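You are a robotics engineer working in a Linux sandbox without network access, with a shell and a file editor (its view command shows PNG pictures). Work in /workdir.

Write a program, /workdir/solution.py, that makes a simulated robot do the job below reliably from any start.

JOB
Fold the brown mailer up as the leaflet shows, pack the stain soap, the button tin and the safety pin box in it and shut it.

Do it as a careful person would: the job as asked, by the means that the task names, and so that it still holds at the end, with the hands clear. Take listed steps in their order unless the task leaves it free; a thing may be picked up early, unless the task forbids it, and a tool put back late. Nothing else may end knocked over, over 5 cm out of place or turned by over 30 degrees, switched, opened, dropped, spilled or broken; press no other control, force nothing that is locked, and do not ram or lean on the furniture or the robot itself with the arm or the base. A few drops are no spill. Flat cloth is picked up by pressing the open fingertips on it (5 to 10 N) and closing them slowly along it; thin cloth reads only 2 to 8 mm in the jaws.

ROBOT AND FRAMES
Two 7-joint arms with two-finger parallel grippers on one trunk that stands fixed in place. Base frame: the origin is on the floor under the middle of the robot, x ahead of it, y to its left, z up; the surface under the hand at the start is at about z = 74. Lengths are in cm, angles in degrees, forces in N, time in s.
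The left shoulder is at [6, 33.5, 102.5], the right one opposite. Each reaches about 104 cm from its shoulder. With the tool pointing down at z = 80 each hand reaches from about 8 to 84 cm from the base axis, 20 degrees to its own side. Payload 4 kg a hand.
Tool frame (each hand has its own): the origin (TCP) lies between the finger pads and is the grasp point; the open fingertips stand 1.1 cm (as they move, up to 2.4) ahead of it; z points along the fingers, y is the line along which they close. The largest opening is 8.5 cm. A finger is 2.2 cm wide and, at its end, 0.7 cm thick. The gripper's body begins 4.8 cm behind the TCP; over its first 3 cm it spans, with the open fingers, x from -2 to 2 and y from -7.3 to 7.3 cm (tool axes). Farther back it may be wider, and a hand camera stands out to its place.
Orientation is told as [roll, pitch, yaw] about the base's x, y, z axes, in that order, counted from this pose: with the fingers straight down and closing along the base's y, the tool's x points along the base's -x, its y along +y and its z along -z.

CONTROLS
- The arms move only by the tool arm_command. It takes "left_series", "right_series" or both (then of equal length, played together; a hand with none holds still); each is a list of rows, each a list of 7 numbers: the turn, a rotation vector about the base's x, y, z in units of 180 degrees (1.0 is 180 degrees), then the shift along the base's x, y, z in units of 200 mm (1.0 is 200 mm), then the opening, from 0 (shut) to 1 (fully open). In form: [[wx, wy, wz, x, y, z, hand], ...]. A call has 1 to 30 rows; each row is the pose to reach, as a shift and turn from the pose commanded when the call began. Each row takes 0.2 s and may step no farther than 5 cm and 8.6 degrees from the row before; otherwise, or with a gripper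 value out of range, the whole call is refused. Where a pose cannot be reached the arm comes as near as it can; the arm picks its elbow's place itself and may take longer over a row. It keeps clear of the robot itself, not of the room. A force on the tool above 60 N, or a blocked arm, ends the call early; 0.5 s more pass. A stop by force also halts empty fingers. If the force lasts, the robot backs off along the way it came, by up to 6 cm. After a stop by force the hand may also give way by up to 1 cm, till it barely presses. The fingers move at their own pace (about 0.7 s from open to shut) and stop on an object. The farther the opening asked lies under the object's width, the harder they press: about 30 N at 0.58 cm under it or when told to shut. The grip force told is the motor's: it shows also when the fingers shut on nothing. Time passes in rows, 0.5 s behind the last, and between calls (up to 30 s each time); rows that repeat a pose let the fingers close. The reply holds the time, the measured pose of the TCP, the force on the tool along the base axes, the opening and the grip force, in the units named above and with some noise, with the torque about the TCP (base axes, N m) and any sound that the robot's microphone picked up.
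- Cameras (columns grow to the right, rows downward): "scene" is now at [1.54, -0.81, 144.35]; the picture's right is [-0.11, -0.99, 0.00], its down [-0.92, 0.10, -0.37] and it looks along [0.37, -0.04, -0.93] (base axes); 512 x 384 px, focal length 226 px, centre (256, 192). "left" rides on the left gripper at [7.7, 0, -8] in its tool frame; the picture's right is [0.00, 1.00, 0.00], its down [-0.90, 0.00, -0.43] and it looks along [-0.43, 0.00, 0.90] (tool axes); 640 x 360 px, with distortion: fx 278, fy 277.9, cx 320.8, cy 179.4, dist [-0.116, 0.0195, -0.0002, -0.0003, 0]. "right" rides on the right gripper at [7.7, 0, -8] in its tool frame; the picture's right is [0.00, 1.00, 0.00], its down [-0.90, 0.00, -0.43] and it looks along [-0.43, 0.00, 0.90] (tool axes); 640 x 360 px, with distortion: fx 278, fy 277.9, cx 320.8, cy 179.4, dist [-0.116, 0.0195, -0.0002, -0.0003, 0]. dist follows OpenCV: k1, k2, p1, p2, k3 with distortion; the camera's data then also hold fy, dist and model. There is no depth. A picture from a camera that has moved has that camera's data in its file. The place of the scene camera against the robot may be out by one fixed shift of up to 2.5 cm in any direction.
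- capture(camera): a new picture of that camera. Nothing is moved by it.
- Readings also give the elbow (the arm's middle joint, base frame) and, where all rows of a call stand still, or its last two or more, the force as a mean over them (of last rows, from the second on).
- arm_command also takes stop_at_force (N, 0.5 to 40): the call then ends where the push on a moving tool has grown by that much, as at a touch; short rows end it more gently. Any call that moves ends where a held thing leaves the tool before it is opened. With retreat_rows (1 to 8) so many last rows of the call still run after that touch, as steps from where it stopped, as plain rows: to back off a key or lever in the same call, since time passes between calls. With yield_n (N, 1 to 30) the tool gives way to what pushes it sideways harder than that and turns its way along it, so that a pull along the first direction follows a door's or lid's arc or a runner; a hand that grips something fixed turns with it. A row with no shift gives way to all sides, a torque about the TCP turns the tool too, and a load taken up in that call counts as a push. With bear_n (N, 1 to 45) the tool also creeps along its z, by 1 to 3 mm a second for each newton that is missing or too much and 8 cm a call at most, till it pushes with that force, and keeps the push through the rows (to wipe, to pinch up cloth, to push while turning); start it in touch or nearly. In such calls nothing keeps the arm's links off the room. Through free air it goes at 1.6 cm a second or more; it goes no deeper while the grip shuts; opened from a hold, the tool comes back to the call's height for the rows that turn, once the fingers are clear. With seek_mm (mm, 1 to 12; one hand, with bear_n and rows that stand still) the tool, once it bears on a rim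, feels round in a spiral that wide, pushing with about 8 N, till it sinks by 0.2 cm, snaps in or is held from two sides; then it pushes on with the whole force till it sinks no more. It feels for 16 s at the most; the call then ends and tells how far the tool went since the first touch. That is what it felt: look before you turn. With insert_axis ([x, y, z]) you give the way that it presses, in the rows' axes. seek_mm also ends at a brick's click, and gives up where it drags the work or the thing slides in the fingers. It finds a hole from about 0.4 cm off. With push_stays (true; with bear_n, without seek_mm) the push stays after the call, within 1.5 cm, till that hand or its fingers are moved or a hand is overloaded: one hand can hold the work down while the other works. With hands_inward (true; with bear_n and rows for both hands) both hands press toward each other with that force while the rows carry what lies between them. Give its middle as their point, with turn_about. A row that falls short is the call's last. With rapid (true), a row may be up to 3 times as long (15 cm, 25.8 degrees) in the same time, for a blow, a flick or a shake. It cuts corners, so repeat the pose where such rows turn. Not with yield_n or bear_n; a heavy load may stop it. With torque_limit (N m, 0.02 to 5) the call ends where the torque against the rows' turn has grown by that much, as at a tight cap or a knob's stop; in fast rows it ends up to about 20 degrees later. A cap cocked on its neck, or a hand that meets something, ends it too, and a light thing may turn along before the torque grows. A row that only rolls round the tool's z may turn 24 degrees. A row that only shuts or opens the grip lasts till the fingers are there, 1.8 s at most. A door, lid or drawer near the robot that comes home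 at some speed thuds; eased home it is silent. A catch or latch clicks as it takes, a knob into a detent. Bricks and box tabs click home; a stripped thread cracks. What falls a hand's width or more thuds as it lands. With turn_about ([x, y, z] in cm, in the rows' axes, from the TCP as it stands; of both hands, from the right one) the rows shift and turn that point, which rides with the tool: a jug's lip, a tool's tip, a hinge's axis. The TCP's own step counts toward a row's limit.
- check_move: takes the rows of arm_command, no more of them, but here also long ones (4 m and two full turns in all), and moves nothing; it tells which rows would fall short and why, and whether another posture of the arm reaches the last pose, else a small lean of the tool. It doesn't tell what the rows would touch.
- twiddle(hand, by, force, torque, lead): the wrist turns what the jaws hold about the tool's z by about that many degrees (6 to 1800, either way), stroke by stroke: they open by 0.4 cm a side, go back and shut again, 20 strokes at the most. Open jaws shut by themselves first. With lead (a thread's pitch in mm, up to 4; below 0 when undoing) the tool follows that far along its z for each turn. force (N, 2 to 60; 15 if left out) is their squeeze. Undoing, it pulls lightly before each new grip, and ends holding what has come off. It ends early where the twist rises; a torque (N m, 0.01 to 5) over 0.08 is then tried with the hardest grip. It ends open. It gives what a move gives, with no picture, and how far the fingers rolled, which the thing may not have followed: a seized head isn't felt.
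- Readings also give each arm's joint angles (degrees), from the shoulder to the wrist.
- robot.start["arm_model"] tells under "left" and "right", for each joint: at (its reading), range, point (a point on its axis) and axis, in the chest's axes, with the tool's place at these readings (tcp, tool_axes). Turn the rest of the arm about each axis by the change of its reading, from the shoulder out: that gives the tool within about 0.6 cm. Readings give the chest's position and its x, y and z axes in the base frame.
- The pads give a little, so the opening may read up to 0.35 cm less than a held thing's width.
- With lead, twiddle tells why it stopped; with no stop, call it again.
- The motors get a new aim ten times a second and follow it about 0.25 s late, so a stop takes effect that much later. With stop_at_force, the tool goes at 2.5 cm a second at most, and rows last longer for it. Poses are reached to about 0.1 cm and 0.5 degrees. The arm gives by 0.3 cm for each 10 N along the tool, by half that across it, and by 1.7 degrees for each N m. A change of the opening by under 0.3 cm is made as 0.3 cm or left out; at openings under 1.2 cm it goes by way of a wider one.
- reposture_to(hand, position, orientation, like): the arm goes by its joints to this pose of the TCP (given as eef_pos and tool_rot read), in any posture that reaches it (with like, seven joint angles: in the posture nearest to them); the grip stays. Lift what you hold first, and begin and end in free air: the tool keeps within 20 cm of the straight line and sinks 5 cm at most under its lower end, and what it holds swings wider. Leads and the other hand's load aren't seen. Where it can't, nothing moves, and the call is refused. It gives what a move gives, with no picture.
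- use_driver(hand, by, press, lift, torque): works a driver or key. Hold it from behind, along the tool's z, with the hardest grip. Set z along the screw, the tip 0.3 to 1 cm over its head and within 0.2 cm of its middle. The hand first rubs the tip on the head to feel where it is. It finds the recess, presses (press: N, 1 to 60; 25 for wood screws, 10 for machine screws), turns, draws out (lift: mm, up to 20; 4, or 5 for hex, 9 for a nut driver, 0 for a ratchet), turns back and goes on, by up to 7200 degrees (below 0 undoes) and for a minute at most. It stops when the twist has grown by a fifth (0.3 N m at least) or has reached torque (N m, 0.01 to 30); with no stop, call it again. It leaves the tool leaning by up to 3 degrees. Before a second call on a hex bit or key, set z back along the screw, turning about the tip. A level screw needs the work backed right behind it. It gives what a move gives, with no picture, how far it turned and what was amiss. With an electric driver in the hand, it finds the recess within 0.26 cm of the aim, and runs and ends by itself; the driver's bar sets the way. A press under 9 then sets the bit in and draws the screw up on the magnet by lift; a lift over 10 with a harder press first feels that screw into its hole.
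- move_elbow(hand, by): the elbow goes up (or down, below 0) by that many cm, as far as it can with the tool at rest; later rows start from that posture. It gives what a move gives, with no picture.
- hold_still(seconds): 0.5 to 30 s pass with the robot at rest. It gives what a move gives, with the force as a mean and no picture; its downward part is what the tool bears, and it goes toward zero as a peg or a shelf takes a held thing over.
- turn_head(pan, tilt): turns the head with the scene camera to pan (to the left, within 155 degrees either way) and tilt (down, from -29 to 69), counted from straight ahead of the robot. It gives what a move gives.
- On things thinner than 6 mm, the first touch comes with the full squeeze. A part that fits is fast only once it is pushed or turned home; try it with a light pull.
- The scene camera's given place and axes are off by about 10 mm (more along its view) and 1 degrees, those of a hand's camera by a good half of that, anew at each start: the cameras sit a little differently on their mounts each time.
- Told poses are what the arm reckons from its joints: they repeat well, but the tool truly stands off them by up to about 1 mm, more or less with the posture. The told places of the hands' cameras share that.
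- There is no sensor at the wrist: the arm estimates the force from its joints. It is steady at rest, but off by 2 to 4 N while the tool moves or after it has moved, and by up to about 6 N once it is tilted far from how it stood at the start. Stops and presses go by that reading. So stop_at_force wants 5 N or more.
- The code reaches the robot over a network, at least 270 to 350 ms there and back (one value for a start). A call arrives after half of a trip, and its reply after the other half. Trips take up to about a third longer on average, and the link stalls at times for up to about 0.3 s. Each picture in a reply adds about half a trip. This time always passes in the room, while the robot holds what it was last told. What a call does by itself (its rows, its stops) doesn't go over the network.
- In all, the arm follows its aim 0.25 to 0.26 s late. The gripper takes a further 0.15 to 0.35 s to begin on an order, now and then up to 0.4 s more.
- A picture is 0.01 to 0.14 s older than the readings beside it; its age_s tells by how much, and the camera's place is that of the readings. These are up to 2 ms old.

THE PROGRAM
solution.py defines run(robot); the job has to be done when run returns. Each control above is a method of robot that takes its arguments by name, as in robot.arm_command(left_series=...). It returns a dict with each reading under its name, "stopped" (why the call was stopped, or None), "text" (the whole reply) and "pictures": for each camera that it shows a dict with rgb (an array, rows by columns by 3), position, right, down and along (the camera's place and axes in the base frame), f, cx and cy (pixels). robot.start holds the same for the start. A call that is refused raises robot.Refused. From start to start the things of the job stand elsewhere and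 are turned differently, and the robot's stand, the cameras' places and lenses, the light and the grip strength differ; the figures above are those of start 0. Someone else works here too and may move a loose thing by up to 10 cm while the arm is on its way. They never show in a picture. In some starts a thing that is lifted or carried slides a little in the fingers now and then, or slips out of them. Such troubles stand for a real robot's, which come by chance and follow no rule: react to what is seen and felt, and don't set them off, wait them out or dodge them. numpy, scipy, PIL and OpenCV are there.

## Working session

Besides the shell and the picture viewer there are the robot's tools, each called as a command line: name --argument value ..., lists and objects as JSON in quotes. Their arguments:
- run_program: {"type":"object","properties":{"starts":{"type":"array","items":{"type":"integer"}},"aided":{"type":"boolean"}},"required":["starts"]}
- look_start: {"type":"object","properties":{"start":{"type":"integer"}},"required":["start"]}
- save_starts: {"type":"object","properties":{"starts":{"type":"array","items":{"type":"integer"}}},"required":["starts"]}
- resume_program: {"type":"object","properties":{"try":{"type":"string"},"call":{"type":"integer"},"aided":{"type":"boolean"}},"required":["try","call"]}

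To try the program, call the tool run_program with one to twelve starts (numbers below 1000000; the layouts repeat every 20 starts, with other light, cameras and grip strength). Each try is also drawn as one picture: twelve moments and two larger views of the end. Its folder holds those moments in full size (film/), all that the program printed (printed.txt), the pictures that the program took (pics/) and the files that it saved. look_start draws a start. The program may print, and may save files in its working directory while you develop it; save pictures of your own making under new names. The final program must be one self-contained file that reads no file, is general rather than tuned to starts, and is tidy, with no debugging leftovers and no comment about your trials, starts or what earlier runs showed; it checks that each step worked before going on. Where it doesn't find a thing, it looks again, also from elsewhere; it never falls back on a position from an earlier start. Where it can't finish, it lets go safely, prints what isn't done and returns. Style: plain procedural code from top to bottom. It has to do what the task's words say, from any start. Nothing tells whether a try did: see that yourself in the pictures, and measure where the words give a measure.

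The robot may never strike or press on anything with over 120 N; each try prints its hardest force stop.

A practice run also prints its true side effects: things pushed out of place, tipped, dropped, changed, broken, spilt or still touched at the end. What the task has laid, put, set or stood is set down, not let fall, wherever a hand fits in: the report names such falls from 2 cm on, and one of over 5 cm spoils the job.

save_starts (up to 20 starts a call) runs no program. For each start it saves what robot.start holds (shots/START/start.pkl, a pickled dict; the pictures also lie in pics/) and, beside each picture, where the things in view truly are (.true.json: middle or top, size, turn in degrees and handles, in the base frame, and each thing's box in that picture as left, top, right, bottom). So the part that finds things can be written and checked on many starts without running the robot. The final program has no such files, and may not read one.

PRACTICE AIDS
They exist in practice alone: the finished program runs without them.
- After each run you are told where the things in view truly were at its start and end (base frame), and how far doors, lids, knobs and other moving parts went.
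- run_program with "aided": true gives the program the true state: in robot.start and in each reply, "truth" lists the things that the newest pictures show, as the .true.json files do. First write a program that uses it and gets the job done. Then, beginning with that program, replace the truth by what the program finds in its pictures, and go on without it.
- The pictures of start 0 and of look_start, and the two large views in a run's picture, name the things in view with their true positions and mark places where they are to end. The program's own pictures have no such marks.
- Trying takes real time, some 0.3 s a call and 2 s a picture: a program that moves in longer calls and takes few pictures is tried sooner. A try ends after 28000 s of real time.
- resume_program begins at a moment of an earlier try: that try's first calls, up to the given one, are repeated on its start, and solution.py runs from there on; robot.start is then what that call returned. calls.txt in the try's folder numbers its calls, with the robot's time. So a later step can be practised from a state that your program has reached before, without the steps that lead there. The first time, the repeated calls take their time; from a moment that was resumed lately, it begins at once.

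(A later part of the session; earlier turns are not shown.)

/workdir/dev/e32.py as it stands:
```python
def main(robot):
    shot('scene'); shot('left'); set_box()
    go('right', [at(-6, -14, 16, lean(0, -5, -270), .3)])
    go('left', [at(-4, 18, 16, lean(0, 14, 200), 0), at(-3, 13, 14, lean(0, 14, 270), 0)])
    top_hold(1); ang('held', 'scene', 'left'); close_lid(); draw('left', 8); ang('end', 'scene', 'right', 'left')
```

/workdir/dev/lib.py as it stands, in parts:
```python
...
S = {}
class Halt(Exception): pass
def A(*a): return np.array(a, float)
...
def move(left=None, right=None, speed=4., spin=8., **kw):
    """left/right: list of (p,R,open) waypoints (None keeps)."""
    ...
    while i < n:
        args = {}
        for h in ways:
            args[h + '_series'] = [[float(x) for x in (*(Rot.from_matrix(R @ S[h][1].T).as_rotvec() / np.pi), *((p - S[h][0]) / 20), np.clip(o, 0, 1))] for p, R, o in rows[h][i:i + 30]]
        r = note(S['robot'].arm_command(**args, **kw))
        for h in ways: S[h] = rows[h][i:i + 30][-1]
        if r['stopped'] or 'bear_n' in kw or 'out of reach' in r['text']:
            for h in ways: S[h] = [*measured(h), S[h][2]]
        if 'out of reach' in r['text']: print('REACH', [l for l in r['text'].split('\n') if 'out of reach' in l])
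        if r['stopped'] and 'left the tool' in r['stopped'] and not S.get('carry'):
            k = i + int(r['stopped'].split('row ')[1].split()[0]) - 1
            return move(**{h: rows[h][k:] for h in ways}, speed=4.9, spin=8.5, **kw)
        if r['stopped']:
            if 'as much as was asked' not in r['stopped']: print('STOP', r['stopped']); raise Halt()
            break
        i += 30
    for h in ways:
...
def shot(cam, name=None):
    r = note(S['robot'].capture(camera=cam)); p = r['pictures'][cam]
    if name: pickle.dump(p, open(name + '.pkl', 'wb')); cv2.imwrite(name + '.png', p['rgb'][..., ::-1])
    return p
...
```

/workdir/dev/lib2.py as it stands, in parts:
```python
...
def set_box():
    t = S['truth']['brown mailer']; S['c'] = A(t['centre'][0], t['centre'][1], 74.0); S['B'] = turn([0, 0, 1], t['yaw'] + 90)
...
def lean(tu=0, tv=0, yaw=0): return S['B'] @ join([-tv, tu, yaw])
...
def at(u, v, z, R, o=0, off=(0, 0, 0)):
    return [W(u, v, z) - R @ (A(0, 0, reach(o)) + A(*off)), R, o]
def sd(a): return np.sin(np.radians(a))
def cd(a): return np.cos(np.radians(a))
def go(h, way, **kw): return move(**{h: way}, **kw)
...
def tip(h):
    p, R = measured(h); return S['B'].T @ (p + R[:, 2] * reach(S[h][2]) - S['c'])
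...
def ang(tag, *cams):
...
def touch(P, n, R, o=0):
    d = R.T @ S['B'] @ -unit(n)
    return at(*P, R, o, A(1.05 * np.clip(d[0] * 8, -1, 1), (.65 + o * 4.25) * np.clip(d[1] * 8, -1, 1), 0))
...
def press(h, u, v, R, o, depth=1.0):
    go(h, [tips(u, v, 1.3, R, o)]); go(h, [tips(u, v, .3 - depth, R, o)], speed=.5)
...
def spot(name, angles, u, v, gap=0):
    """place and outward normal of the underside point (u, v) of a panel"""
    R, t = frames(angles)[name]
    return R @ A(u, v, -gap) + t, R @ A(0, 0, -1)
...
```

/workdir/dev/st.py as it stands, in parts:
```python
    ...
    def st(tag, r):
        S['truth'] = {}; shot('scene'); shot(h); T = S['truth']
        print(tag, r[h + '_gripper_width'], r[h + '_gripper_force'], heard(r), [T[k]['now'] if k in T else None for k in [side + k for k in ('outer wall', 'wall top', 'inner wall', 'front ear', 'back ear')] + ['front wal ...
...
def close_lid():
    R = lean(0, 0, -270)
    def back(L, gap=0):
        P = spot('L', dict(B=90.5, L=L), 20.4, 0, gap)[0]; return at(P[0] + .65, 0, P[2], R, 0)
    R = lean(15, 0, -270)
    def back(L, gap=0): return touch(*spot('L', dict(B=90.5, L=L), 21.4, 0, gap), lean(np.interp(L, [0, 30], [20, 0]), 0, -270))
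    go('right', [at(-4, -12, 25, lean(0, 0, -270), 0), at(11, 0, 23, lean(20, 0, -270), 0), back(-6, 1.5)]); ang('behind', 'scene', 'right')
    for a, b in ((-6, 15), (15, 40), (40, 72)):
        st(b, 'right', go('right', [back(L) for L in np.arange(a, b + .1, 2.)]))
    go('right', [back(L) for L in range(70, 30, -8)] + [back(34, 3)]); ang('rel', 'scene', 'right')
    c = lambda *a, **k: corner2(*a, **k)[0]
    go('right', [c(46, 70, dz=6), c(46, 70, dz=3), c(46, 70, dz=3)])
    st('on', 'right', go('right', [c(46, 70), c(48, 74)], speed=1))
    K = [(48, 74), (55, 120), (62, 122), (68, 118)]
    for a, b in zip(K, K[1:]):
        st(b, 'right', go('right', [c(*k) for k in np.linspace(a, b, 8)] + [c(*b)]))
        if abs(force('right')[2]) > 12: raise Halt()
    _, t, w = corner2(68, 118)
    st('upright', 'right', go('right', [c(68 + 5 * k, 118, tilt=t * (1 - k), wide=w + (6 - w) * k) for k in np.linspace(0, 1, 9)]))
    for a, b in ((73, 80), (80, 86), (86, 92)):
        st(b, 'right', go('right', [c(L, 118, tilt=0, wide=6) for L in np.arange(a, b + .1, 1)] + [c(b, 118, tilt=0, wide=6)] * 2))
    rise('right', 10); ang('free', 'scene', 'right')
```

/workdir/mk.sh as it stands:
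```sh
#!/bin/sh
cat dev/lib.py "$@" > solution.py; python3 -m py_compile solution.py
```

resume_program --try "055_start15" --call 312 --aided true

```text
start 15: the program ran to its end; ended at 752 s after 55 calls; force stops 0; side effects: none; picture: runs/059_start15/film.png
truly, at the start (base frame, cm): brown mailer middle [37.6, 12.8, 74.1], turned -92.0 degrees; stain soap middle [50.4, -28.5, 75.7], turned -97.0 degrees; brown mailer inside top [38.0, 12.8, 74.3], turned -92.0 degrees; button tin middle [41.5, -26.8, 75.7], turned -101.0 degrees; safety pin box middle [58.7, -30.2, 75.7], turned -106.0 degrees; brown mailer back wall middle [46.4, 12.6, 74.1], turned to -0.0 degrees (shut 90.0, open 0.0); brown mailer right back ear middle [46.0, 1.1, 74.1], turned to 0.0 degrees (shut 90.0, open 0.0); brown mailer right outer wall middle [37.3, 0.3, 74.1], turned to -0.0 degrees (shut 90.0, open 0.0); brown mailer lid middle [55.1, 12.4, 74.1], turned to -0.0 degrees (shut 90.0, open 0.0); brown mailer right lid wing middle [54.8, 1.8, 74.1], turned to 0.0 degrees (shut 90.0, open 0.0); goods board middle [50.4, -28.5, 74.4], turned -101.0 degrees; brown mailer right wall top middle [37.2, -3.2, 74.1], turned to 0.0 degrees (shut 90.0, open 0.0); brown mailer right inner wall middle [37.1, -6.6, 74.1], turned to 0.0 degrees (shut 90.0, open 0.0); brown mailer left back ear middle [46.6, 24.1, 74.1], turned to 0.0 degrees (shut 90.0, open 0.0); brown mailer front wall middle [28.8, 13.1, 74.1], turned to 0.0 degrees (shut 90.0, open 0.0); brown mailer right front ear middle [28.6, 1.6, 74.1], turned to -0.0 degrees (shut 90.0, open 0.0)
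truly, at the end (base frame, cm): brown mailer middle [43.2, 14.4, 74.1], turned -90.0 degrees; stain soap middle [50.4, -28.5, 75.7], turned -97.0 degrees; brown mailer inside top [43.6, 14.4, 74.3], turned -90.0 degrees; button tin middle [41.5, -26.8, 75.7], turned -101.0 degrees; safety pin box middle [58.7, -30.2, 75.7], turned -106.0 degrees; brown mailer tuck flap middle [47.6, 14.4, 92.7], turned to 67.2 degrees (shut 90.0, open 0.0); brown mailer left lid wing middle [47.1, 22.7, 86.2], turned to 86.7 degrees (shut 90.0, open 0.0); brown mailer left wall top middle [43.1, 23.4, 80.5], turned to 89.9 degrees (shut 90.0, open 0.0); brown mailer lid middle [49.5, 14.4, 85.9], turned to -5.5 degrees (shut 90.0, open 0.0); brown mailer left front ear middle [40.0, 23.4, 77.2], turned to 89.5 degrees (shut 90.0, open 0.0); brown mailer right lid wing middle [47.2, 5.8, 86.2], turned to 79.6 degrees (shut 90.0, open 0.0); brown mailer left outer wall middle [43.1, 23.7, 77.3], turned to 89.6 degrees (shut 90.0, open 0.0); brown mailer left inner wall middle [43.1, 23.0, 77.4], turned to 89.5 degrees (shut 90.0, open 0.0); brown mailer front wall middle [37.5, 14.3, 77.3], turned to 90.1 degrees (shut 90.0, open 0.0); brown mailer right wall top middle [43.2, 5.3, 80.5], turned to 89.1 degrees (shut 90.0, open 0.0); brown mailer right inner wall middle [43.2, 5.7, 77.4], turned to 90.3 degrees (shut 90.0, open 0.0)
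truly, parts that move: brown mailer back wall turns from 90 (shut) to 0 (open) degrees: -0 at the start, -0 to 89.6 on the way, 89.4 at the end; brown mailer right back ear turns from 90 (shut) to 0 (open) degrees: 0 at the start, 0 to 89.5 on the way, 89.5 at the end; brown mailer right outer wall turns from 90 (shut) to 0 (open) degrees: -0 at the start, -0 to 89.6 on the way, 89.6 at the end; brown mailer lid turns from 90 (shut) to 0 (open) degrees: -0 at the start, -19.2 to 13.2 on the way, -5.5 at the end; brown mailer right lid wing turns from 90 (shut) to 0 (open) degrees: 0 at the start, 0 to 79.7 on the way, 79.6 at the end; brown mailer right wall top turns from 90 (shut) to 0 (open) degrees: 0 at the start, 0 to 89.1 on the way, 89.1 at the end; brown mailer right inner wall turns from 90 (shut) to 0 (open) degrees: 0 at the start, 0 to 90.3 on the way, 90.3 at the end; brown mailer left back ear turns from 90 (shut) to 0 (open) degrees: 0 at the start, 0 to 89.5 on the way, 89.5 at the end
F[ 1. -2. -2.]
40 w0.0 f26.9 []: F=90 B=89 LID=8 T=128 Lfe=90 Lo=90 Lt=90 Li=90 Lw=87 Rt=89 Ri=90 Rw=80 box[0.  0.  0.1] y-90.0 tilt0 | L[-2.88  9.81  6.4 ] F[ 0.  1. 15.] R[ 0.27  0.01 13.9 ] F[ 1. -2. -1.]
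72 w0.0 f27.2 []: F=90 B=90 LID=13 T=123 Lfe=90 Lo=90 Lt=90 Li=90 Lw=87 Rt=89 Rw=80 box[0.  0.  0.1] y-90.0 tilt0 | L[-2.87  9.81  6.4 ] F[ 1.  1. 14.] R[-2.81  0.01  9.51] F[ 3. -2.  1.]
rel: F=90 B=89 LID=-19 T=77 Lfe=90 Lo=90 Lt=90 Li=90 Lw=87 Rt=89 Ri=90 Rw=80 box[0.  0.  0.1] y-90.0 tilt0 | L[-2.86  9.82  6.4 ] F[ 0.  0. 14.] R[ 3.41 -0.02 16.1 ] F[ 0. -2. -1.]
on w6.63 f0.0 []: F=90 B=89 LID=-12 T=136 Lfe=90 Lo=90 Lt=90 Li=90 Lw=87 Rt=89 Ri=90 Rw=80 box[0.  0.  0.1] y-90.0 tilt0 | L[-2.85  9.83  6.39] F[ 0.  0. 14.] R[-2.38  0.02 11.52] F[ 0. -2. -2.]
(55, 120) w4.29 f0.1 []: F=90 B=89 T=124 Lfe=90 Lo=90 Lt=90 Li=90 Lw=87 Rt=89 Ri=90 Rw=80 box[0.  0.  0.1] y-90.0 tilt0 | L[-2.85  9.83  6.39] F[ 0.  0. 14.] R[-1.81 -0.04  9.89] F[ 0. -1.  0.]
(62, 122) w4.32 f0.1 []: F=90 B=89 LID=5 T=123 Lo=90 Lt=90 Li=90 Lw=87 Rfe=90 Rt=89 Ri=90 Rw=80 box[0.1 0.  0.1] y-90.0 tilt0 | L[-2.85  9.83  6.39] F[ 1.  0. 14.] R[-2.13  0.01  8.96] F[ 1. -0.  1.]
(68, 118) w4.32 f0.4 []: F=90 B=89 LID=6 T=122 Lo=90 Lt=90 Li=90 Lw=87 Rfe=90 Ro=90 Rt=89 Ri=90 Rw=80 box[0.1 0.  0.1] y-90.0 tilt0 | L[-2.84  9.82  6.39] F[ 1.  0. 14.] R[-2.44 -0.03  8.17] F[ 1. -3.  0.]
upright w6.04 f0.1 []: F=90 B=89 LID=-1 T=142 Lfe=90 Lo=90 Lt=90 Li=90 Lw=87 Rfe=90 Rt=89 Rw=80 box[0.1 0.  0.1] y-90.0 tilt0 | L[-2.84  9.82  6.39] F[ 1.  0. 14.] R[-3.6  -0.01  8.58] F[ 0. -1.  1.]
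80 w6.04 f0.6 []: F=90 B=89 LID=-13 Lfe=90 Lo=90 Lt=90 Li=90 Lw=87 Rfe=90 Rt=89 Ri=90 box[0.1 0.  0.1] y-90.0 tilt0 | L[-2.85  9.86  6.38] F[ 1.  0. 14.] R[-3.78  0.01  7.72] F[ 1. -2.  0.]
86 w6.04 f0.0 []: F=90 B=89 LID=-5 Lfe=90 Lo=90 Lt=90 Li=90 Lw=87 Rfe=90 Rt=89 Ri=90 box[0.1 0.  0.1] y-90.0 tilt0 | L[-2.85  9.86  6.38] F[ 1.  0. 14.] R[-3.86 -0.02  7.03] F[ 2. -3. -1.]
92 w6.04 f0.1 []: F=90 B=89 LID=-5 Lfe=90 Lo=90 Lt=90 Li=90 Lw=87 Rfe=90 Rt=89 Ri=90 box[0.1 0.  0.1] y-90.0 tilt0 | L[-2.85  9.86  6.38] F[ 1.  0. 14.] R[-3.92 -0.02  6.29] F[ 2. -2. -1.]
free: F=90 B=89 LID=-6 T=67 Lfe=90 Lo=90 Lt=90 Li=90 Lw=87 Rfe=90 Rt=89 Rw=80 box[ 0.  -0.1  0.1] y-90.0 tilt0 | L[-2.85  9.85  6.38] F[ 1.  0. 14.] R[-3.89  0.05 16.27] F[ 0. -1. -1.]
end: F=90 LID=-6 T=67 Lfe=90 Lo=90 Lt=90 Li=90 Lw=87 Rt=89 Ri=90 Rw=80 box[0.1 0.  0.1] y-90.0 tilt0 | L[-2.92 11.76 13.63] F[-1. -2. -2.] R[-3.88  0.06 16.27] F[ 0. -2. -2.]
```

```bash
cd /workdir && head -8 runs/059*/printed.txt | cut -c1-260
```

```text
held: F=90 B=89 LID=-6 Lfe=90 Lbe=90 Lo=90 Lt=90 Li=90 Lw=87 Rt=89 Rw=80 box[0.  0.  0.1] y-90.0 tilt0 | L[-2.89  9.81  6.4 ] F[-0.  0. 15.] R[ -6.02 -13.96  15.97] F[ 2. -0. -1.]
REACH ['right hand out of reach, approached as far as the arm can: row 7 (row 7: joint 6 at its end (1 is at the shoulder); short by 1.8 cm and 2.0 degrees)']
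behind: F=90 B=89 LID=-6 T=72 Lfe=90 Lbe=90 Lo=90 Lt=90 Li=90 Lw=87 Rt=89 Ri=90 Rw=80 box[0.  0.  0.1] y-90.0 tilt0 | L[-2.88  9.81  6.4 ] F[ 0.  1. 15.] R[ 6.64 -3.49 23.51] F[ 1. -2. -1.]
REACH ['right hand out of reach, approached as far as the arm can: row 1 (row 1: joint 6 at its end (1 is at the shoulder); short by 1.6 cm and 1.0 degrees)']
15 w0.0 f27.2 []: F=90 B=89 LID=-6 T=72 Lo=90 Lt=90 Li=90 Lw=87 Rt=89 Ri=90 Rw=80 box[0.  0.  0.1] y-90.0 tilt0 | L[-2.88  9.81  6.4 ] F[ 0.  1. 15.] R[ 6.74 -2.96 22.28] F[ 1. -2. -2.]
40 w0.0 f26.9 []: F=90 B=89 LID=8 T=128 Lfe=90 Lo=90 Lt=90 Li=90 Lw=87 Rt=89 Ri=90 Rw=80 box[0.  0.  0.1] y-90.0 tilt0 | L[-2.88  9.81  6.4 ] F[ 0.  1. 15.] R[ 0.27  0.01 13.9 ] F[ 1. -2. -1.]
72 w0.0 f27.2 []: F=90 B=90 LID=13 T=123 Lfe=90 Lo=90 Lt=90 Li=90 Lw=87 Rt=89 Rw=80 box[0.  0.  0.1] y-90.0 tilt0 | L[-2.87  9.81  6.4 ] F[ 1.  1. 14.] R[-2.81  0.01  9.51] F[ 3. -2.  1.]
rel: F=90 B=89 LID=-19 T=77 Lfe=90 Lo=90 Lt=90 Li=90 Lw=87 Rt=89 Ri=90 Rw=80 box[0.  0.  0.1] y-90.0 tilt0 | L[-2.86  9.82  6.4 ] F[ 0.  0. 14.] R[ 3.41 -0.02 16.1 ] F[ 0. -2. -1.]
```

```bash
cd /workdir && python3 - <<'E'
s=open('/workdir/dev/st.py').read()
s=s.replace("lean(np.interp(L, [0, 30], [20, 0]), 0, -270))","lean(0, 0, -270))").replace("at(11, 0, 23, lean(20, 0, -270), 0), back(-6, 1.5)","at(10, 0, 21.5, lean(0, 0, -270), 0), back(-6, 2.5)").replace("[at(-4, -12, 25, lean(0, 0, -270), 0), at(10","[at(-4, -12, 22, lean(0, 0, -270), 0), at(10")
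s=s.replace("def back(L, gap=0): return touch(*spot('L', dict(B=90.5, L=L), 21.4, 0, gap), lean(0, 0, -270))","def back(L, gap=0): return at(*(spot('L', dict(B=90.5, L=L), 21.4, 0, gap)[0] + A(.65, 0, 0)), lean(0, 0, -270))")
open('/workdir/dev/st.py','w').write(s)
s=open('/workdir/dev/lib.py').read()
s=s.replace("if 'out of reach' in l])","if 'out of reach' in l]); raise Halt()")
open('/workdir/dev/lib.py','w').write(s)
E
./mk.sh dev/lib2.py dev/st.py dev/e32.py
```

```text
(no output)
```

resume_program --try "055_start15" --call 312 --aided true

```text
start 15: the program ran to its end; ended at 753 s after 55 calls; force stops 0; side effects: none; picture: runs/060_start15/film.png
truly, at the start (base frame, cm): brown mailer middle [37.6, 12.8, 74.1], turned -92.0 degrees; stain soap middle [50.4, -28.5, 75.7], turned -97.0 degrees; brown mailer inside top [38.0, 12.8, 74.3], turned -92.0 degrees; button tin middle [41.5, -26.8, 75.7], turned -101.0 degrees; safety pin box middle [58.7, -30.2, 75.7], turned -106.0 degrees; brown mailer back wall middle [46.4, 12.6, 74.1], turned to -0.0 degrees (shut 90.0, open 0.0); brown mailer right back ear middle [46.0, 1.1, 74.1], turned to 0.0 degrees (shut 90.0, open 0.0); brown mailer right outer wall middle [37.3, 0.3, 74.1], turned to -0.0 degrees (shut 90.0, open 0.0); brown mailer lid middle [55.1, 12.4, 74.1], turned to -0.0 degrees (shut 90.0, open 0.0); brown mailer right lid wing middle [54.8, 1.8, 74.1], turned to 0.0 degrees (shut 90.0, open 0.0); goods board middle [50.4, -28.5, 74.4], turned -101.0 degrees; brown mailer right wall top middle [37.2, -3.2, 74.1], turned to 0.0 degrees (shut 90.0, open 0.0); brown mailer right inner wall middle [37.1, -6.6, 74.1], turned to 0.0 degrees (shut 90.0, open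 0.0); brown mailer left back ear middle [46.6, 24.1, 74.1], turned to 0.0 degrees (shut 90.0, open 0.0); brown mailer front wall middle [28.8, 13.1, 74.1], turned to 0.0 degrees (shut 90.0, open 0.0); brown mailer right front ear middle [28.6, 1.6, 74.1], turned to -0.0 degrees (shut 90.0, open 0.0)
truly, at the end (base frame, cm): stain soap middle [50.4, -28.5, 75.7], turned -97.0 degrees; button tin middle [41.5, -26.8, 75.7], turned -101.0 degrees; brown mailer left wall top middle [43.1, 23.0, 80.5], turned to 89.9 degrees (shut 90.0, open 0.0); brown mailer lid middle [42.2, 14.0, 80.3], turned to 90.2 degrees (shut 90.0, open 0.0); brown mailer left lid wing middle [43.0, 22.2, 78.0], turned to 89.0 degrees (shut 90.0, open 0.0); brown mailer left outer wall middle [43.1, 23.3, 77.3], turned to 89.6 degrees (shut 90.0, open 0.0); brown mailer left inner wall middle [43.0, 22.6, 77.4], turned to 89.5 degrees (shut 90.0, open 0.0); brown mailer tuck flap middle [36.8, 14.5, 77.4], turned to 89.4 degrees (shut 90.0, open 0.0); brown mailer front wall middle [36.5, 14.6, 77.3], turned to 89.2 degrees (shut 90.0, open 0.0); brown mailer right wall top middle [41.4, 5.0, 80.4], turned to 92.1 degrees (shut 90.0, open 0.0); brown mailer right lid wing middle [41.5, 5.8, 78.0], turned to 89.0 degrees (shut 90.0, open 0.0); brown mailer back wall middle [47.8, 13.5, 77.3], turned to 91.2 degrees (shut 90.0, open 0.0); brown mailer right inner wall middle [41.4, 5.4, 77.3], turned to 87.2 degrees (shut 90.0, open 0.0); brown mailer right outer wall middle [41.3, 4.7, 77.3], turned to 89.6 degrees (shut 90.0, open 0.0); mailer leaflet middle [67.5, 49.0, 88.3], turned -90.0 degrees; orange t-shirt middle [42.1, 62.6, 77.7], its own corners (two of the hem, then the upper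 outer ends) [[42.6, 54.7, 74.6], [41.7, 61.9, 74.6], [51.9, 67.5, 74.6], [34.4, 57.1, 74.6]], the middle of its top edge [44.4, 71.0, 75.0], 20% lying open
truly, parts that move: brown mailer back wall turns from 90 (shut) to 0 (open) degrees: -0 at the start, -0 to 91.2 on the way, 91.2 at the end; brown mailer right back ear turns from 90 (shut) to 0 (open) degrees: 0 at the start, 0 to 89.5 on the way, 89.5 at the end; brown mailer right outer wall turns from 90 (shut) to 0 (open) degrees: -0 at the start, -0 to 89.6 on the way, 89.6 at the end; brown mailer lid turns from 90 (shut) to 0 (open) degrees: -0 at the start, -5.6 to 90.3 on the way, 90.2 at the end; brown mailer right lid wing turns from 90 (shut) to 0 (open) degrees: 0 at the start, 0 to 89 on the way, 89 at the end; brown mailer right wall top turns from 90 (shut) to 0 (open) degrees: 0 at the start, 0 to 92.1 on the way, 92.1 at the end; brown mailer right inner wall turns from 90 (shut) to 0 (open) degrees: 0 at the start, 0 to 90.2 on the way, 87.2 at the end; brown mailer left back ear turns from 90 (shut) to 0 (open) degrees: 0 at the start, 0 to 89.5 on the way, 89.5 at the end
0 Lt=90 Li=90 Lw=87 Rt=92 Ri=87 Rw=86 box[-0.9 -0.4  0.2] y-95.0 tilt0 | L[-2.89  9.74  6.39] F[ 0. -3. 14.] R[ 0.38  0.06 13.88] F[ 3. -1. -2.]
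72 w0.0 f27.2 []: F=90 B=91 LID=68 T=72 Lo=90 Lt=90 Lw=89 Ro=90 Rt=92 Ri=87 Rw=89 box[-0.9 -0.4  0.1] y-96.0 tilt0 | L[-2.88  9.73  6.39] F[-0. -3. 14.] R[-2.76  0.05  9.47] F[ 1. -2.  1.]
rel: F=90 B=91 LID=38 T=72 Lo=90 Lt=90 Li=90 Lw=87 Ro=90 Rt=92 Ri=87 Rw=87 box[-0.9 -0.4  0.2] y-96.0 tilt0 | L[-2.88  9.78  6.38] F[-0. -2. 13.] R[ 3.5  -0.01 16.09] F[ 0. -2. -2.]
on w6.37 f0.8 []: F=90 B=91 LID=43 T=91 Lo=90 Lt=90 Li=90 Lw=88 Ro=90 Rt=92 Ri=87 Rw=88 box[-0.9 -0.4  0.2] y-96.0 tilt0 | L[-2.87  9.75  6.38] F[ 0. -3. 13.] R[-2.32  0.02 11.48] F[ 1. -2. -2.]
(55, 120) w4.32 f0.8 []: F=90 B=90 LID=50 T=130 Lo=90 Lt=90 Li=90 Lw=88 Ro=90 Rt=92 Ri=87 Rw=88 box[-0.9 -0.4  0.1] y-95.0 tilt0 | L[-2.87  9.76  6.38] F[ 0. -3. 13.] R[-1.72  0.02  9.88] F[-0. -2.  0.]
(62, 122) w4.29 f1.8 []: F=90 B=91 LID=56 T=132 Lo=90 Lt=90 Li=90 Lw=88 Rfe=90 Ro=90 Rt=92 Ri=87 Rw=88 box[-0.9 -0.4  0.1] y-95.0 tilt0 | L[-2.86  9.76  6.38] F[ 1. -3. 13.] R[-2.07  0.08  8.97] F[ 2. -2.  2.]
(68, 118) w4.29 f3.4 []: F=90 B=91 LID=62 T=131 Lo=90 Lt=90 Li=90 Lw=88 Rfe=90 Rt=92 Ri=87 Rw=88 box[-0.9 -0.4  0.1] y-95.0 tilt0 | L[-2.86  9.77  6.38] F[ 1. -3. 13.] R[-2.31  0.1   8.26] F[1. 1. 3.]
upright w5.91 f1.4 []: F=90 B=91 LID=67 T=105 Lo=90 Lt=90 Li=90 Lw=88 Rfe=90 Ro=90 Rt=92 Ri=87 Rw=88 box[-0.9 -0.4  0.1] y-95.0 tilt0 | L[-2.86  9.78  6.38] F[ 1. -3. 12.] R[-3.34 -0.04  8.59] F[ 3. -0.  2.]
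80 w5.91 f1.8 []: F=90 B=91 LID=76 T=101 Lo=90 Lt=90 Lw=89 Rfe=90 Ro=90 Rt=92 Ri=87 Rw=89 box[-0.9 -0.4  0.1] y-95.0 tilt0 | L[-2.86  9.78  6.38] F[ 1. -3. 13.] R[-3.62 -0.    7.77] F[ 3. -0.  2.]
86 w5.91 f1.4 []: F=90 B=91 LID=83 T=96 Lo=90 Lt=90 Lw=89 Rfe=90 Ro=90 Rt=92 Ri=87 Rw=89 box[-0.9 -0.4  0.1] y-95.0 tilt0 | L[-2.86  9.78  6.38] F[ 1. -3. 13.] R[-3.74  0.02  7.15] F[ 4. -1.  4.]
92 w5.87 f1.0 []: F=89 B=91 LID=90 T=89 Lo=90 Lt=90 Li=90 Lw=89 Rfe=90 Ro=90 Rt=92 Ri=87 Rw=89 box[-0.9 -0.4  0.1] y-95.0 tilt0 | L[-2.86  9.78  6.38] F[ 1. -3. 13.] R[-3.79  0.03  6.45] F[ 1. -2.  3.]
free: F=89 B=91 LID=90 T=89 Lo=90 Lt=90 Li=90 Lw=89 Rfe=90 Ro=90 Rt=92 Ri=87 Rw=89 box[-0.9 -0.4  0.2] y-95.0 tilt0 | L[-2.88  9.81  6.36] F[ 1. -2. 12.] R[-3.88 -0.02 16.33] F[ 1. -2. -4.]
end: F=89 B=91 LID=90 T=89 Lo=90 Lt=90 Li=90 Lw=89 Ro=90 Rt=92 Ri=87 Rw=89 box[-0.9 -0.4  0.1] y-95.0 tilt0 | L[-2.94 11.8  13.69] F[-0. -2. -0.] R[-3.83  0.02 16.31] F[ 1. -1. -3.]
```

```bash
cd /workdir && cat tab3.py | head -40; python3 tab3.py | head -40
```

```text
import json,pickle,numpy as np,cv2
from dev.vis import *
out=[]
for i in range(20):
    T={}
    for c in ['scene','left','right']:
        for t in json.load(open(f'shots/{i}/pics/000_{c}.true.json'))['things']: T[t['name']]=t
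    print(i,[(n[:8],T[n]['centre'][:2],T[n]['yaw']) for n in ['brown mailer','mailer leaflet','dryer basket'] if n in T], [T[n]['size'] for n in ['mailer leaflet','dryer basket'] if n in T] if i<3 else '')
    d=pickle.load(open(f'shots/{i}/start.pkl','rb'))
    im=rect(d['pictures']['scene'],(0,0),0,(10,85),(-50,70),74,3.2)
    for x in range(20,85,10): cv2.line(im,(0,int((85-x)*3.2)),(8,int((85-x)*3.2)),(0,0,255))
    cv2.putText(im,str(i),(12,20),0,.7,(0,0,255),2); out.append(im)
cv2.imwrite('v/a.png',np.vstack([np.hstack(out[r*4:r*4+4]) for r in range(5)]))
0 [('brown ma', [33.7, 11.9], -116.0)] []
1 [('brown ma', [36.4, 20.8], -105.0)] []
2 [('brown ma', [46.0, 11.9], -116.0)] []
3 [('brown ma', [34.6, 15.7], -92.0)] 
4 [('brown ma', [40.2, 17.8], -91.0)] 
5 [('brown ma', [37.0, 12.6], -113.0)] 
6 [('brown ma', [44.3, 23.7], -120.0)] 
7 [('brown ma', [38.9, 4.3], -113.0)] 
8 [('brown ma', [34.5, 20.9], -91.0)] 
9 [('brown ma', [39.8, 9.0], -106.0)] 
10 [('brown ma', [43.7, 26.6], -122.0)] 
11 [('brown ma', [46.3, 18.6], -64.0)] 
12 [('brown ma', [34.3, 19.8], -83.0)] 
13 [('brown ma', [43.2, 19.5], -83.0)] 
14 [('brown ma', [36.8, 29.0], -88.0)] 
15 [('brown ma', [37.6, 12.8], -92.0)] 
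16 [('brown ma', [38.3, 17.8], -60.0)] 
17 [('brown ma', [37.0, 14.8], -112.0)] 
18 [('brown ma', [39.8, 20.8], -112.0)] 
19 [('brown ma', [30.4, 16.8], -97.0)] 
```

View /workdir/v/a.png

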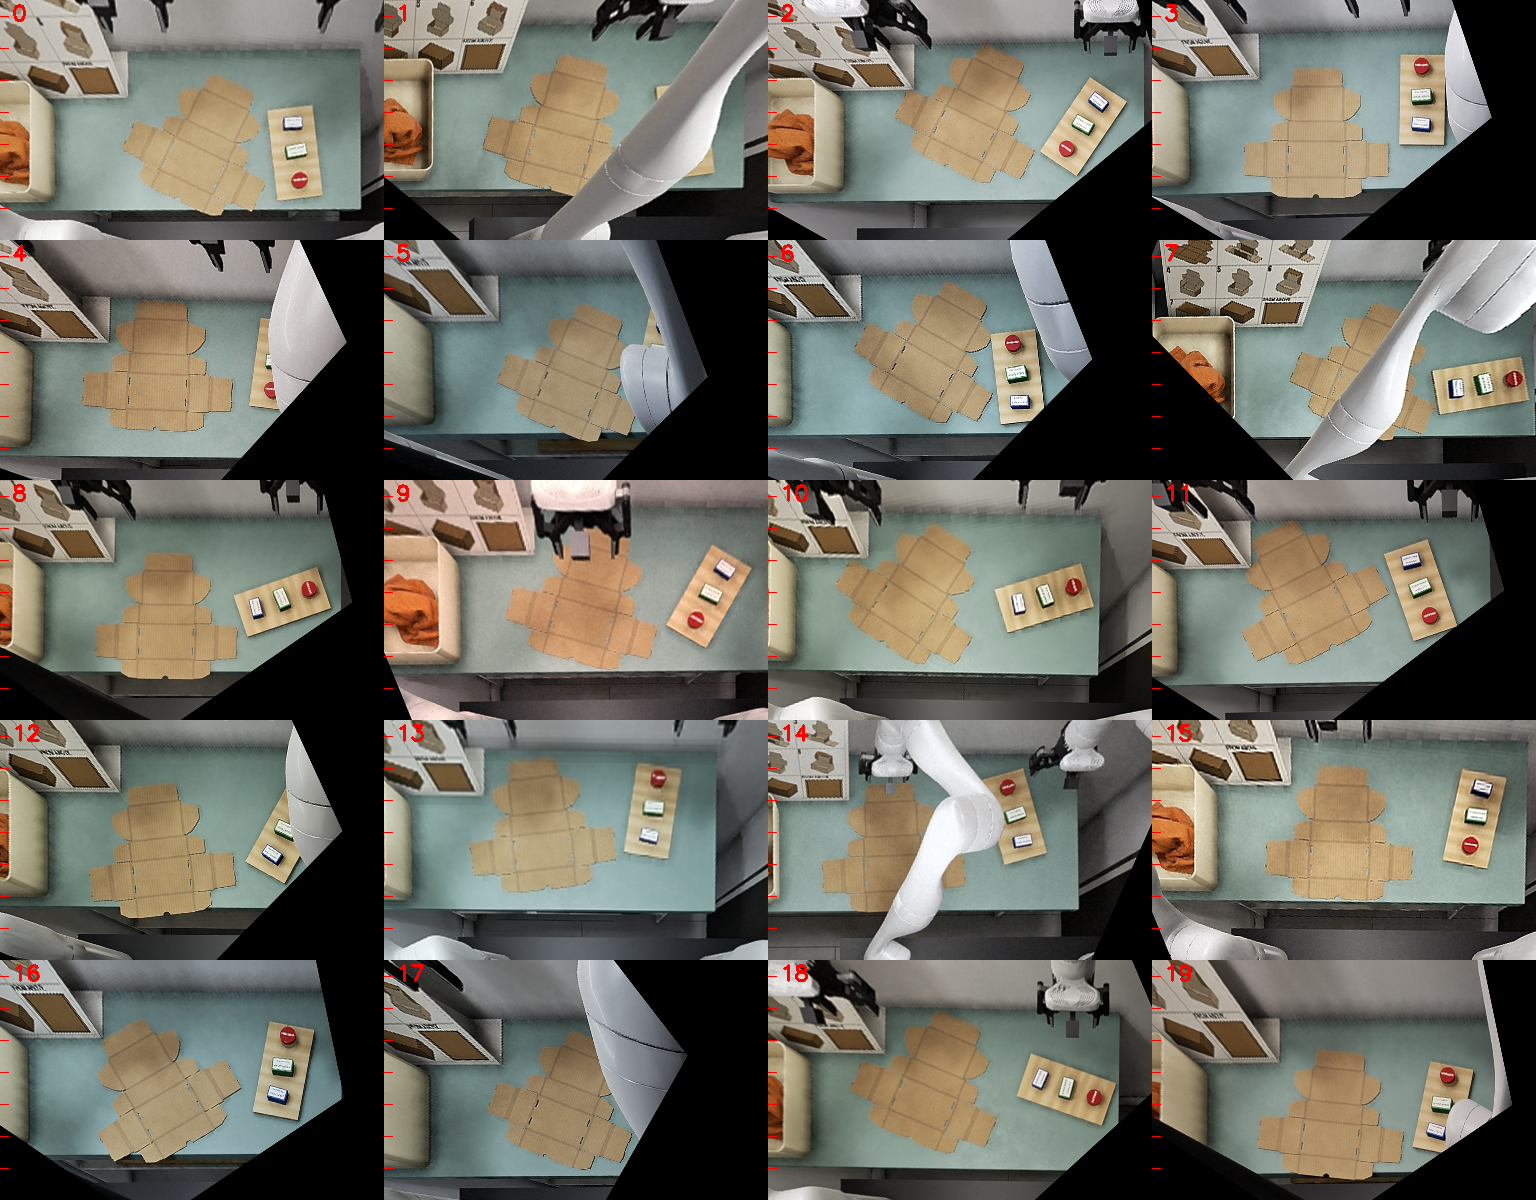

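```bash
cd /workdir && cat > dev/e33.py <<'E'
def main(robot):
    shot('scene'); set_box(); h = 'right'; V = -3.5
    RL = lean(22, 0, 180); R = lean(0, 0, 0)
    move(left=[at(1, -2, 14, RL, .8)], right=[at(-14, -15, 18, R), at(-14.2, V, 12, R), at(-14.2, V, 1, R)])
    press('left', 0, -2, RL, .8, 1.1); shot('scene'); set_box(); ang('held', 'right')
    go(h, [at(-14.2, V, -.25, R)] * 3, speed=.4); z0 = tip(h)[2]
    go(h, [at(-14.2, V, z0 - .04, R)] + [at(-12.4, V, z0 - .04, R)] * 3, speed=.4); e = tip(h)[0]; ang(f'edge {z0:.2f} {e:.2f}', 'right')
    def polar(p, d, z=0): return at(e + 6.25 - (6.25 - d) * cd(p), V, z0 - .04 + max(0, (6.25 - d) * sd(p) - z), R)
    go(h, [polar(0, .6)] * 3); ang('push', 'right')
    for top, wait in ((6, 0), (10, 0), (14, 0), (20, 0), (30, 0)):
        go(h, [polar(0, .6)] * 3 + [polar(p, .6, F0 if top > 6 else 0) for p in np.arange(1, top + .1, 1.5)] + [polar(top, .6, F0 if top > 6 else 0)]); ang(f'up {top}', 'right')
        go(h, [polar(top * .6, .2), polar(top * .4, -.5), polar(0, -1)]); ang('rel', 'right'); F0 = 0
E
./mk.sh dev/lib2.py dev/st.py dev/e33.py
```

```text
(no output)
```

run_program --starts '[4]' --aided true

```text
start 4: the program ran to its end; ended at 54 s after 32 calls; force stops 0; side effects: kit box is still touched; picture: runs/061_start4/film.png
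truly, at the start (base frame, cm): brown mailer middle [40.2, 17.8, 74.1], turned -91.0 degrees; stain soap middle [49.2, -18.9, 75.7], turned -93.0 degrees; brown mailer inside top [40.6, 17.8, 74.3], turned -91.0 degrees; button tin middle [40.3, -17.9, 75.7], turned -97.0 degrees; safety pin box middle [57.6, -19.9, 75.7], turned -102.0 degrees; goods board middle [49.2, -18.9, 74.4], turned -97.0 degrees; brown mailer back wall middle [49.0, 17.6, 74.1], turned to -0.0 degrees (shut 90.0, open 0.0); brown mailer left back ear middle [49.1, 29.1, 74.1], turned to 0.0 degrees (shut 90.0, open 0.0); brown mailer lid middle [57.6, 17.4, 74.1], turned to -0.0 degrees (shut 90.0, open 0.0); brown mailer left lid wing middle [57.9, 27.9, 74.1], turned to 0.0 degrees (shut 90.0, open 0.0); brown mailer left outer wall middle [40.5, 30.3, 74.1], turned to -0.0 degrees (shut 90.0, open 0.0); brown mailer left wall top middle [40.6, 33.8, 74.1], turned to 0.0 degrees (shut 90.0, open 0.0); brown mailer right back ear middle [48.6, 6.1, 74.1], turned to 0.0 degrees (shut 90.0, open 0.0); brown mailer tuck flap middle [65.9, 17.2, 74.1], turned to -0.0 degrees (shut 90.0, open 0.0); brown mailer right lid wing middle [57.4, 6.9, 74.1], turned to 0.0 degrees (shut 90.0, open 0.0); brown mailer left inner wall middle [40.7, 37.2, 74.1], turned to 0.0 degrees (shut 90.0, open 0.0)
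truly, at the end (base frame, cm): brown mailer middle [40.4, 17.8, 74.1], turned -91.0 degrees; stain soap middle [49.2, -18.9, 75.7], turned -93.0 degrees; brown mailer inside top [40.8, 17.8, 74.3], turned -91.0 degrees; button tin middle [40.3, -17.9, 75.7], turned -97.0 degrees; safety pin box middle [57.6, -19.9, 75.7], turned -102.0 degrees; brown mailer front wall middle [31.7, 18.0, 74.1], turned to 0.0 degrees (shut 90.0, open 0.0); brown mailer back wall middle [49.3, 17.6, 74.2], turned to 0.0 degrees (shut 90.0, open 0.0); brown mailer right front ear middle [31.5, 6.5, 74.2], turned to 0.0 degrees (shut 90.0, open 0.0); brown mailer right outer wall middle [40.2, 5.3, 74.2], turned to 0.0 degrees (shut 90.0, open 0.0); brown mailer right back ear middle [48.9, 6.1, 74.2], turned to 0.1 degrees (shut 90.0, open 0.0); brown mailer right wall top middle [40.1, 1.8, 74.2], turned to -0.0 degrees (shut 90.0, open 0.0); brown mailer left outer wall middle [40.7, 30.3, 74.2], turned to 0.6 degrees (shut 90.0, open 0.0); brown mailer left front ear middle [32.0, 29.5, 74.2], turned to 0.0 degrees (shut 90.0, open 0.0); brown mailer left back ear middle [49.3, 29.1, 74.2], turned to 0.0 degrees (shut 90.0, open 0.0); brown mailer right inner wall middle [40.0, -1.6, 74.2], turned to -0.0 degrees (shut 90.0, open 0.0); brown mailer lid middle [57.9, 17.4, 74.2], turned to -0.0 degrees (shut 90.0, open 0.0)
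truly, parts that move: brown mailer back wall turns from 90 (shut) to 0 (open) degrees: -0 at the start, -0 to -0 on the way, 0 at the end; brown mailer left back ear turns from 90 (shut) to 0 (open) degrees: 0 at the start, 0 to 0 on the way, 0 at the end; brown mailer lid turns from 90 (shut) to 0 (open) degrees: -0 at the start, -0 to -0 on the way, -0 at the end; brown mailer left lid wing turns from 90 (shut) to 0 (open) degrees: 0 at the start, 0 to 0 on the way, 0 at the end; brown mailer left outer wall turns from 90 (shut) to 0 (open) degrees: -0 at the start, -0 to 0.6 on the way, 0.6 at the end; brown mailer left wall top turns from 90 (shut) to 0 (open) degrees: 0 at the start, 0 to 0 on the way, -0 at the end; brown mailer right back ear turns from 90 (shut) to 0 (open) degrees: 0 at the start, 0 to 0.1 on the way, 0.1 at the end; brown mailer tuck flap turns from 90 (shut) to 0 (open) degrees: -0 at the start, -0 to -0 on the way, -0 at the end
held:  box[0.  0.  0.1] y-91.0 tilt0 | L[-0.97 -2.05  0.56] F[-5.  2. 24.] R[-14.2   -3.56   1.03] F[2. 0. 1.]
edge -0.01 -13.07:  box[0.  0.  0.1] y-91.0 tilt0 | L[-0.89 -2.06  0.57] F[-4.  3. 24.] R[-13.07  -3.53   0.01] F[-7.  0.  1.]
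push:  box[0.1 0.  0.1] y-91.0 tilt0 | L[-0.89 -2.08  0.57] F[-3.  2. 23.] R[-13.06  -3.53   0.01] F[-7.  0.  1.]
up 6: F=4 box[0.1 0.  0.1] y-91.0 tilt0 | L[-0.87 -2.09  0.57] F[-3.  2. 24.] R[-13.    -3.54   0.4 ] F[-6. -1. -1.]
rel: F=1 box[0.1 0.  0.1] y-91.0 tilt0 | L[-0.87 -2.09  0.57] F[-3.  2. 24.] R[-14.12  -3.54  -0.01] F[1. 0. 0.]
up 10: F=8 box[0.1 0.  0.1] y-91.0 tilt0 | L[-0.82 -2.08  0.57] F[-3.  3. 23.] R[-12.92  -3.54   0.77] F[-6. -0. -2.]
rel: F=1 box[0.1 0.  0.1] y-91.0 tilt0 | L[-0.81 -2.08  0.56] F[-3.  2. 24.] R[-14.06  -3.52  -0.02] F[0. 1. 1.]
up 14: F=11 Lo=0 box[0.2 0.  0.1] y-91.0 tilt0 | L[-0.79 -2.08  0.56] F[-2.  3. 24.] R[-12.83  -3.58   1.13] F[-6. -0. -4.]
rel: Lo=0 box[0.2 0.  0.1] y-91.0 tilt0 | L[-0.78 -2.08  0.56] F[-2.  2. 23.] R[-14.05  -3.53  -0.01] F[ 1. -0.  2.]
up 20: Lo=1 box[0.2 0.  0.1] y-91.0 tilt0 | L[-0.75 -2.07  0.53] F[-2.  3. 23.] R[-12.15  -3.51   1.91] F[-1. -1. -0.]
rel: Lo=1 box[0.2 0.  0.1] y-91.0 tilt0 | L[-0.75 -2.07  0.53] F[-2.  3. 23.] R[-14.01  -3.58   0.  ] F[-0. -1. -1.]
up 30: Lo=1 box[0.2 0.  0.1] y-91.0 tilt0 | L[-0.73 -2.07  0.53] F[-2.  3. 23.] R[-11.74  -3.54   2.84] F[ 2. -1. -1.]
rel: Lo=1 box[0.2 0.  0.1] y-91.0 tilt0 | L[-0.73 -2.07  0.53] F[-2.  3. 23.] R[-14.08  -3.53  -0.02] F[ 0. -1.  1.]
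```

```bash
cd /workdir && cat > dev/e33.py <<'E'
def main(robot):
    shot('scene'); set_box(); h = 'right'; V = -3.5
    RL = lean(22, 0, 180); R = lean(0, 0, 0)
    move(left=[at(1, -2, 14, RL, .8)], right=[at(-14, -15, 18, R), at(-14.2, V, 12, R), at(-14.2, V, 1, R)])
    press('left', 0, -2, RL, .8, 1.3); shot('scene'); set_box(); ang('held', 'right')
    go(h, [at(-14.2, V, -.25, R)] * 3, speed=.4); z0 = tip(h)[2]
    go(h, [at(-14.2, V, z0 - .04, R)] + [at(-12.4, V, z0 - .04, R)] * 3, speed=.4); e = tip(h)[0]; ang(f'edge {z0:.2f} {e:.2f}', 'right')
    def polar(p, d, z=0): return at(e + 6.25 - (6.25 - d) * cd(p), V, z0 - .04 + max(0, (6.25 - d) * sd(p) - z), R)
    D = 1.3
    go(h, [polar(0, D)] * 3); ang('push', 'right')
    for a, b in ((0, 10), (10, 16), (16, 22), (22, 30), (30, 40)):
        go(h, [polar(p, D) for p in np.arange(a, b + .1, 2)]); ang(f'up {b}', 'right')
    go(h, [polar(25, .2), polar(15, -.5), polar(5, -1)]); ang('rel', 'right')
E
./mk.sh dev/lib2.py dev/st.py dev/e33.py
```

```text
(no output)
```

run_program --starts '[4]' --aided true

```text
start 4: the program ran to its end; ended at 36 s after 24 calls; force stops 0; side effects: kit box is still touched; picture: runs/062_start4/film.png
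truly, at the start (base frame, cm): brown mailer middle [40.2, 17.8, 74.1], turned -91.0 degrees; stain soap middle [49.2, -18.9, 75.7], turned -93.0 degrees; brown mailer inside top [40.6, 17.8, 74.3], turned -91.0 degrees; button tin middle [40.3, -17.9, 75.7], turned -97.0 degrees; safety pin box middle [57.6, -19.9, 75.7], turned -102.0 degrees; goods board middle [49.2, -18.9, 74.4], turned -97.0 degrees; brown mailer back wall middle [49.0, 17.6, 74.1], turned to -0.0 degrees (shut 90.0, open 0.0); brown mailer left back ear middle [49.1, 29.1, 74.1], turned to 0.0 degrees (shut 90.0, open 0.0); brown mailer lid middle [57.6, 17.4, 74.1], turned to -0.0 degrees (shut 90.0, open 0.0); brown mailer left lid wing middle [57.9, 27.9, 74.1], turned to 0.0 degrees (shut 90.0, open 0.0); brown mailer left outer wall middle [40.5, 30.3, 74.1], turned to -0.0 degrees (shut 90.0, open 0.0); brown mailer left wall top middle [40.6, 33.8, 74.1], turned to 0.0 degrees (shut 90.0, open 0.0); brown mailer right back ear middle [48.6, 6.1, 74.1], turned to 0.0 degrees (shut 90.0, open 0.0); brown mailer tuck flap middle [65.9, 17.2, 74.1], turned to -0.0 degrees (shut 90.0, open 0.0); brown mailer right lid wing middle [57.4, 6.9, 74.1], turned to 0.0 degrees (shut 90.0, open 0.0); brown mailer left inner wall middle [40.7, 37.2, 74.1], turned to 0.0 degrees (shut 90.0, open 0.0)
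truly, at the end (base frame, cm): brown mailer middle [40.8, 17.8, 74.1], turned -91.0 degrees; stain soap middle [49.2, -18.9, 75.7], turned -93.0 degrees; brown mailer inside top [41.2, 17.8, 74.3], turned -91.0 degrees; button tin middle [40.3, -17.9, 75.7], turned -97.0 degrees; safety pin box middle [57.6, -19.9, 75.7], turned -102.0 degrees; brown mailer front wall middle [32.1, 17.9, 74.7], turned to 10.7 degrees (shut 90.0, open 0.0); brown mailer back wall middle [49.6, 17.7, 74.2], turned to 0.1 degrees (shut 90.0, open 0.0); brown mailer right front ear middle [32.0, 6.4, 74.7], turned to 0.3 degrees (shut 90.0, open 0.0); brown mailer right outer wall middle [40.6, 5.3, 74.2], turned to 0.7 degrees (shut 90.0, open 0.0); brown mailer right back ear middle [49.3, 6.2, 74.2], turned to 0.0 degrees (shut 90.0, open 0.0); brown mailer right wall top middle [40.6, 1.8, 74.2], turned to -0.1 degrees (shut 90.0, open 0.0); brown mailer left outer wall middle [41.0, 30.3, 74.2], turned to 0.0 degrees (shut 90.0, open 0.0); brown mailer left front ear middle [32.3, 29.4, 74.7], turned to 0.2 degrees (shut 90.0, open 0.0); brown mailer left back ear middle [49.6, 29.2, 74.2], turned to 0.1 degrees (shut 90.0, open 0.0); brown mailer right inner wall middle [40.5, -1.6, 74.3], turned to -0.1 degrees (shut 90.0, open 0.0); brown mailer lid middle [58.2, 17.6, 74.2], turned to -0.1 degrees (shut 90.0, open 0.0)
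truly, parts that move: brown mailer back wall turns from 90 (shut) to 0 (open) degrees: -0 at the start, -0 to 0.1 on the way, 0.1 at the end; brown mailer left back ear turns from 90 (shut) to 0 (open) degrees: 0 at the start, 0 to 0.1 on the way, 0.1 at the end; brown mailer lid turns from 90 (shut) to 0 (open) degrees: -0 at the start, -0.1 to -0 on the way, -0.1 at the end; brown mailer left lid wing turns from 90 (shut) to 0 (open) degrees: 0 at the start, 0 to 0 on the way, 0 at the end; brown mailer left outer wall turns from 90 (shut) to 0 (open) degrees: -0 at the start, -0 to 0.1 on the way, 0 at the end; brown mailer left wall top turns from 90 (shut) to 0 (open) degrees: 0 at the start, 0 to 0 on the way, -0 at the end; brown mailer right back ear turns from 90 (shut) to 0 (open) degrees: 0 at the start, 0 to 0 on the way, 0 at the end; brown mailer tuck flap turns from 90 (shut) to 0 (open) degrees: -0 at the start, -0 to -0 on the way, -0 at the end
held:  box[0.  0.  0.1] y-91.0 tilt0 | L[-1.01 -2.07  0.55] F[-7.  3. 27.] R[-14.24  -3.51   1.07] F[ 1. -0.  0.]
edge -0.01 -13.07:  box[0.  0.  0.1] y-91.0 tilt0 | L[-0.96 -2.09  0.56] F[-5.  2. 26.] R[-13.07  -3.5    0.02] F[-9. -0.  1.]
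push: F=1 Ro=1 box[0.5  0.01 0.1 ] y-91.0 tilt0 | L[-0.56 -2.07  0.51] F[-0.  2. 25.] R[-12.57  -3.48   0.  ] F[-10.  -1.   1.]
up 10: F=7 Ro=1 box[0.5  0.01 0.1 ] y-91.0 tilt0 | L[-0.55 -2.06  0.51] F[ 0.  2. 26.] R[-12.51  -3.48   0.66] F[-9. -0. -2.]
up 16: F=11 Ro=1 box[0.5  0.01 0.1 ] y-91.0 tilt0 | L[-0.54 -2.07  0.51] F[ 0.  2. 25.] R[-12.45  -3.5    1.11] F[-10.  -1.  -0.]
up 22: F=15 Ro=1 box[0.5  0.01 0.1 ] y-91.0 tilt0 | L[-0.53 -2.07  0.51] F[ 0.  2. 25.] R[-12.32  -3.52   1.62] F[-11.  -1.  -3.]
up 30: F=21 Ro=1 box[0.6  0.01 0.1 ] y-91.0 tilt0 | L[-0.5  -2.07  0.5 ] F[ 1.  2. 25.] R[-12.08  -3.53   2.22] F[-11.  -3.  -0.]
up 40: F=30 Ro=1 box[0.6  0.01 0.1 ] y-91.0 tilt0 | L[-0.47 -2.07  0.5 ] F[ 1.  2. 25.] R[-11.64  -3.52   3.12] F[-13.  -1.   1.]
rel: F=11 Ro=1 box[0.6  0.01 0.1 ] y-91.0 tilt0 | L[-0.46 -2.07  0.5 ] F[ 1.  2. 25.] R[-14.    -3.52   0.6 ] F[ 0. -0.  1.]
```

```bash
cd /workdir && cat > dev/e34.py <<'E'
def chk(h, way):
    rows = [[float(x) for x in (*(Rot.from_matrix(R @ S[h][1].T).as_rotvec() / np.pi), *((p - S[h][0]) / 20), o)] for p, R, o in way]
    return S['robot'].check_move(**{h + '_series': rows})
def main(robot):
    S['c'] = A(0, 0, 74); S['B'] = np.eye(3)
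    go('left', [at(40, 42, 28, lean(0, 0, 60))])
    for y in (0, 12, 24):
        for l in (0, -15):
            r = chk('right', [at(35, y, 10, lean(l, 0, 0))] + [at(x, y, 0, lean(l, 0, 0)) for x in range(30, 13, -1)]); print(y, l, r['text'][:330].replace('\n', ' '))
    print(r.keys())
E
./mk.sh dev/lib2.py dev/st.py dev/e34.py
```

```text
(no output)
```

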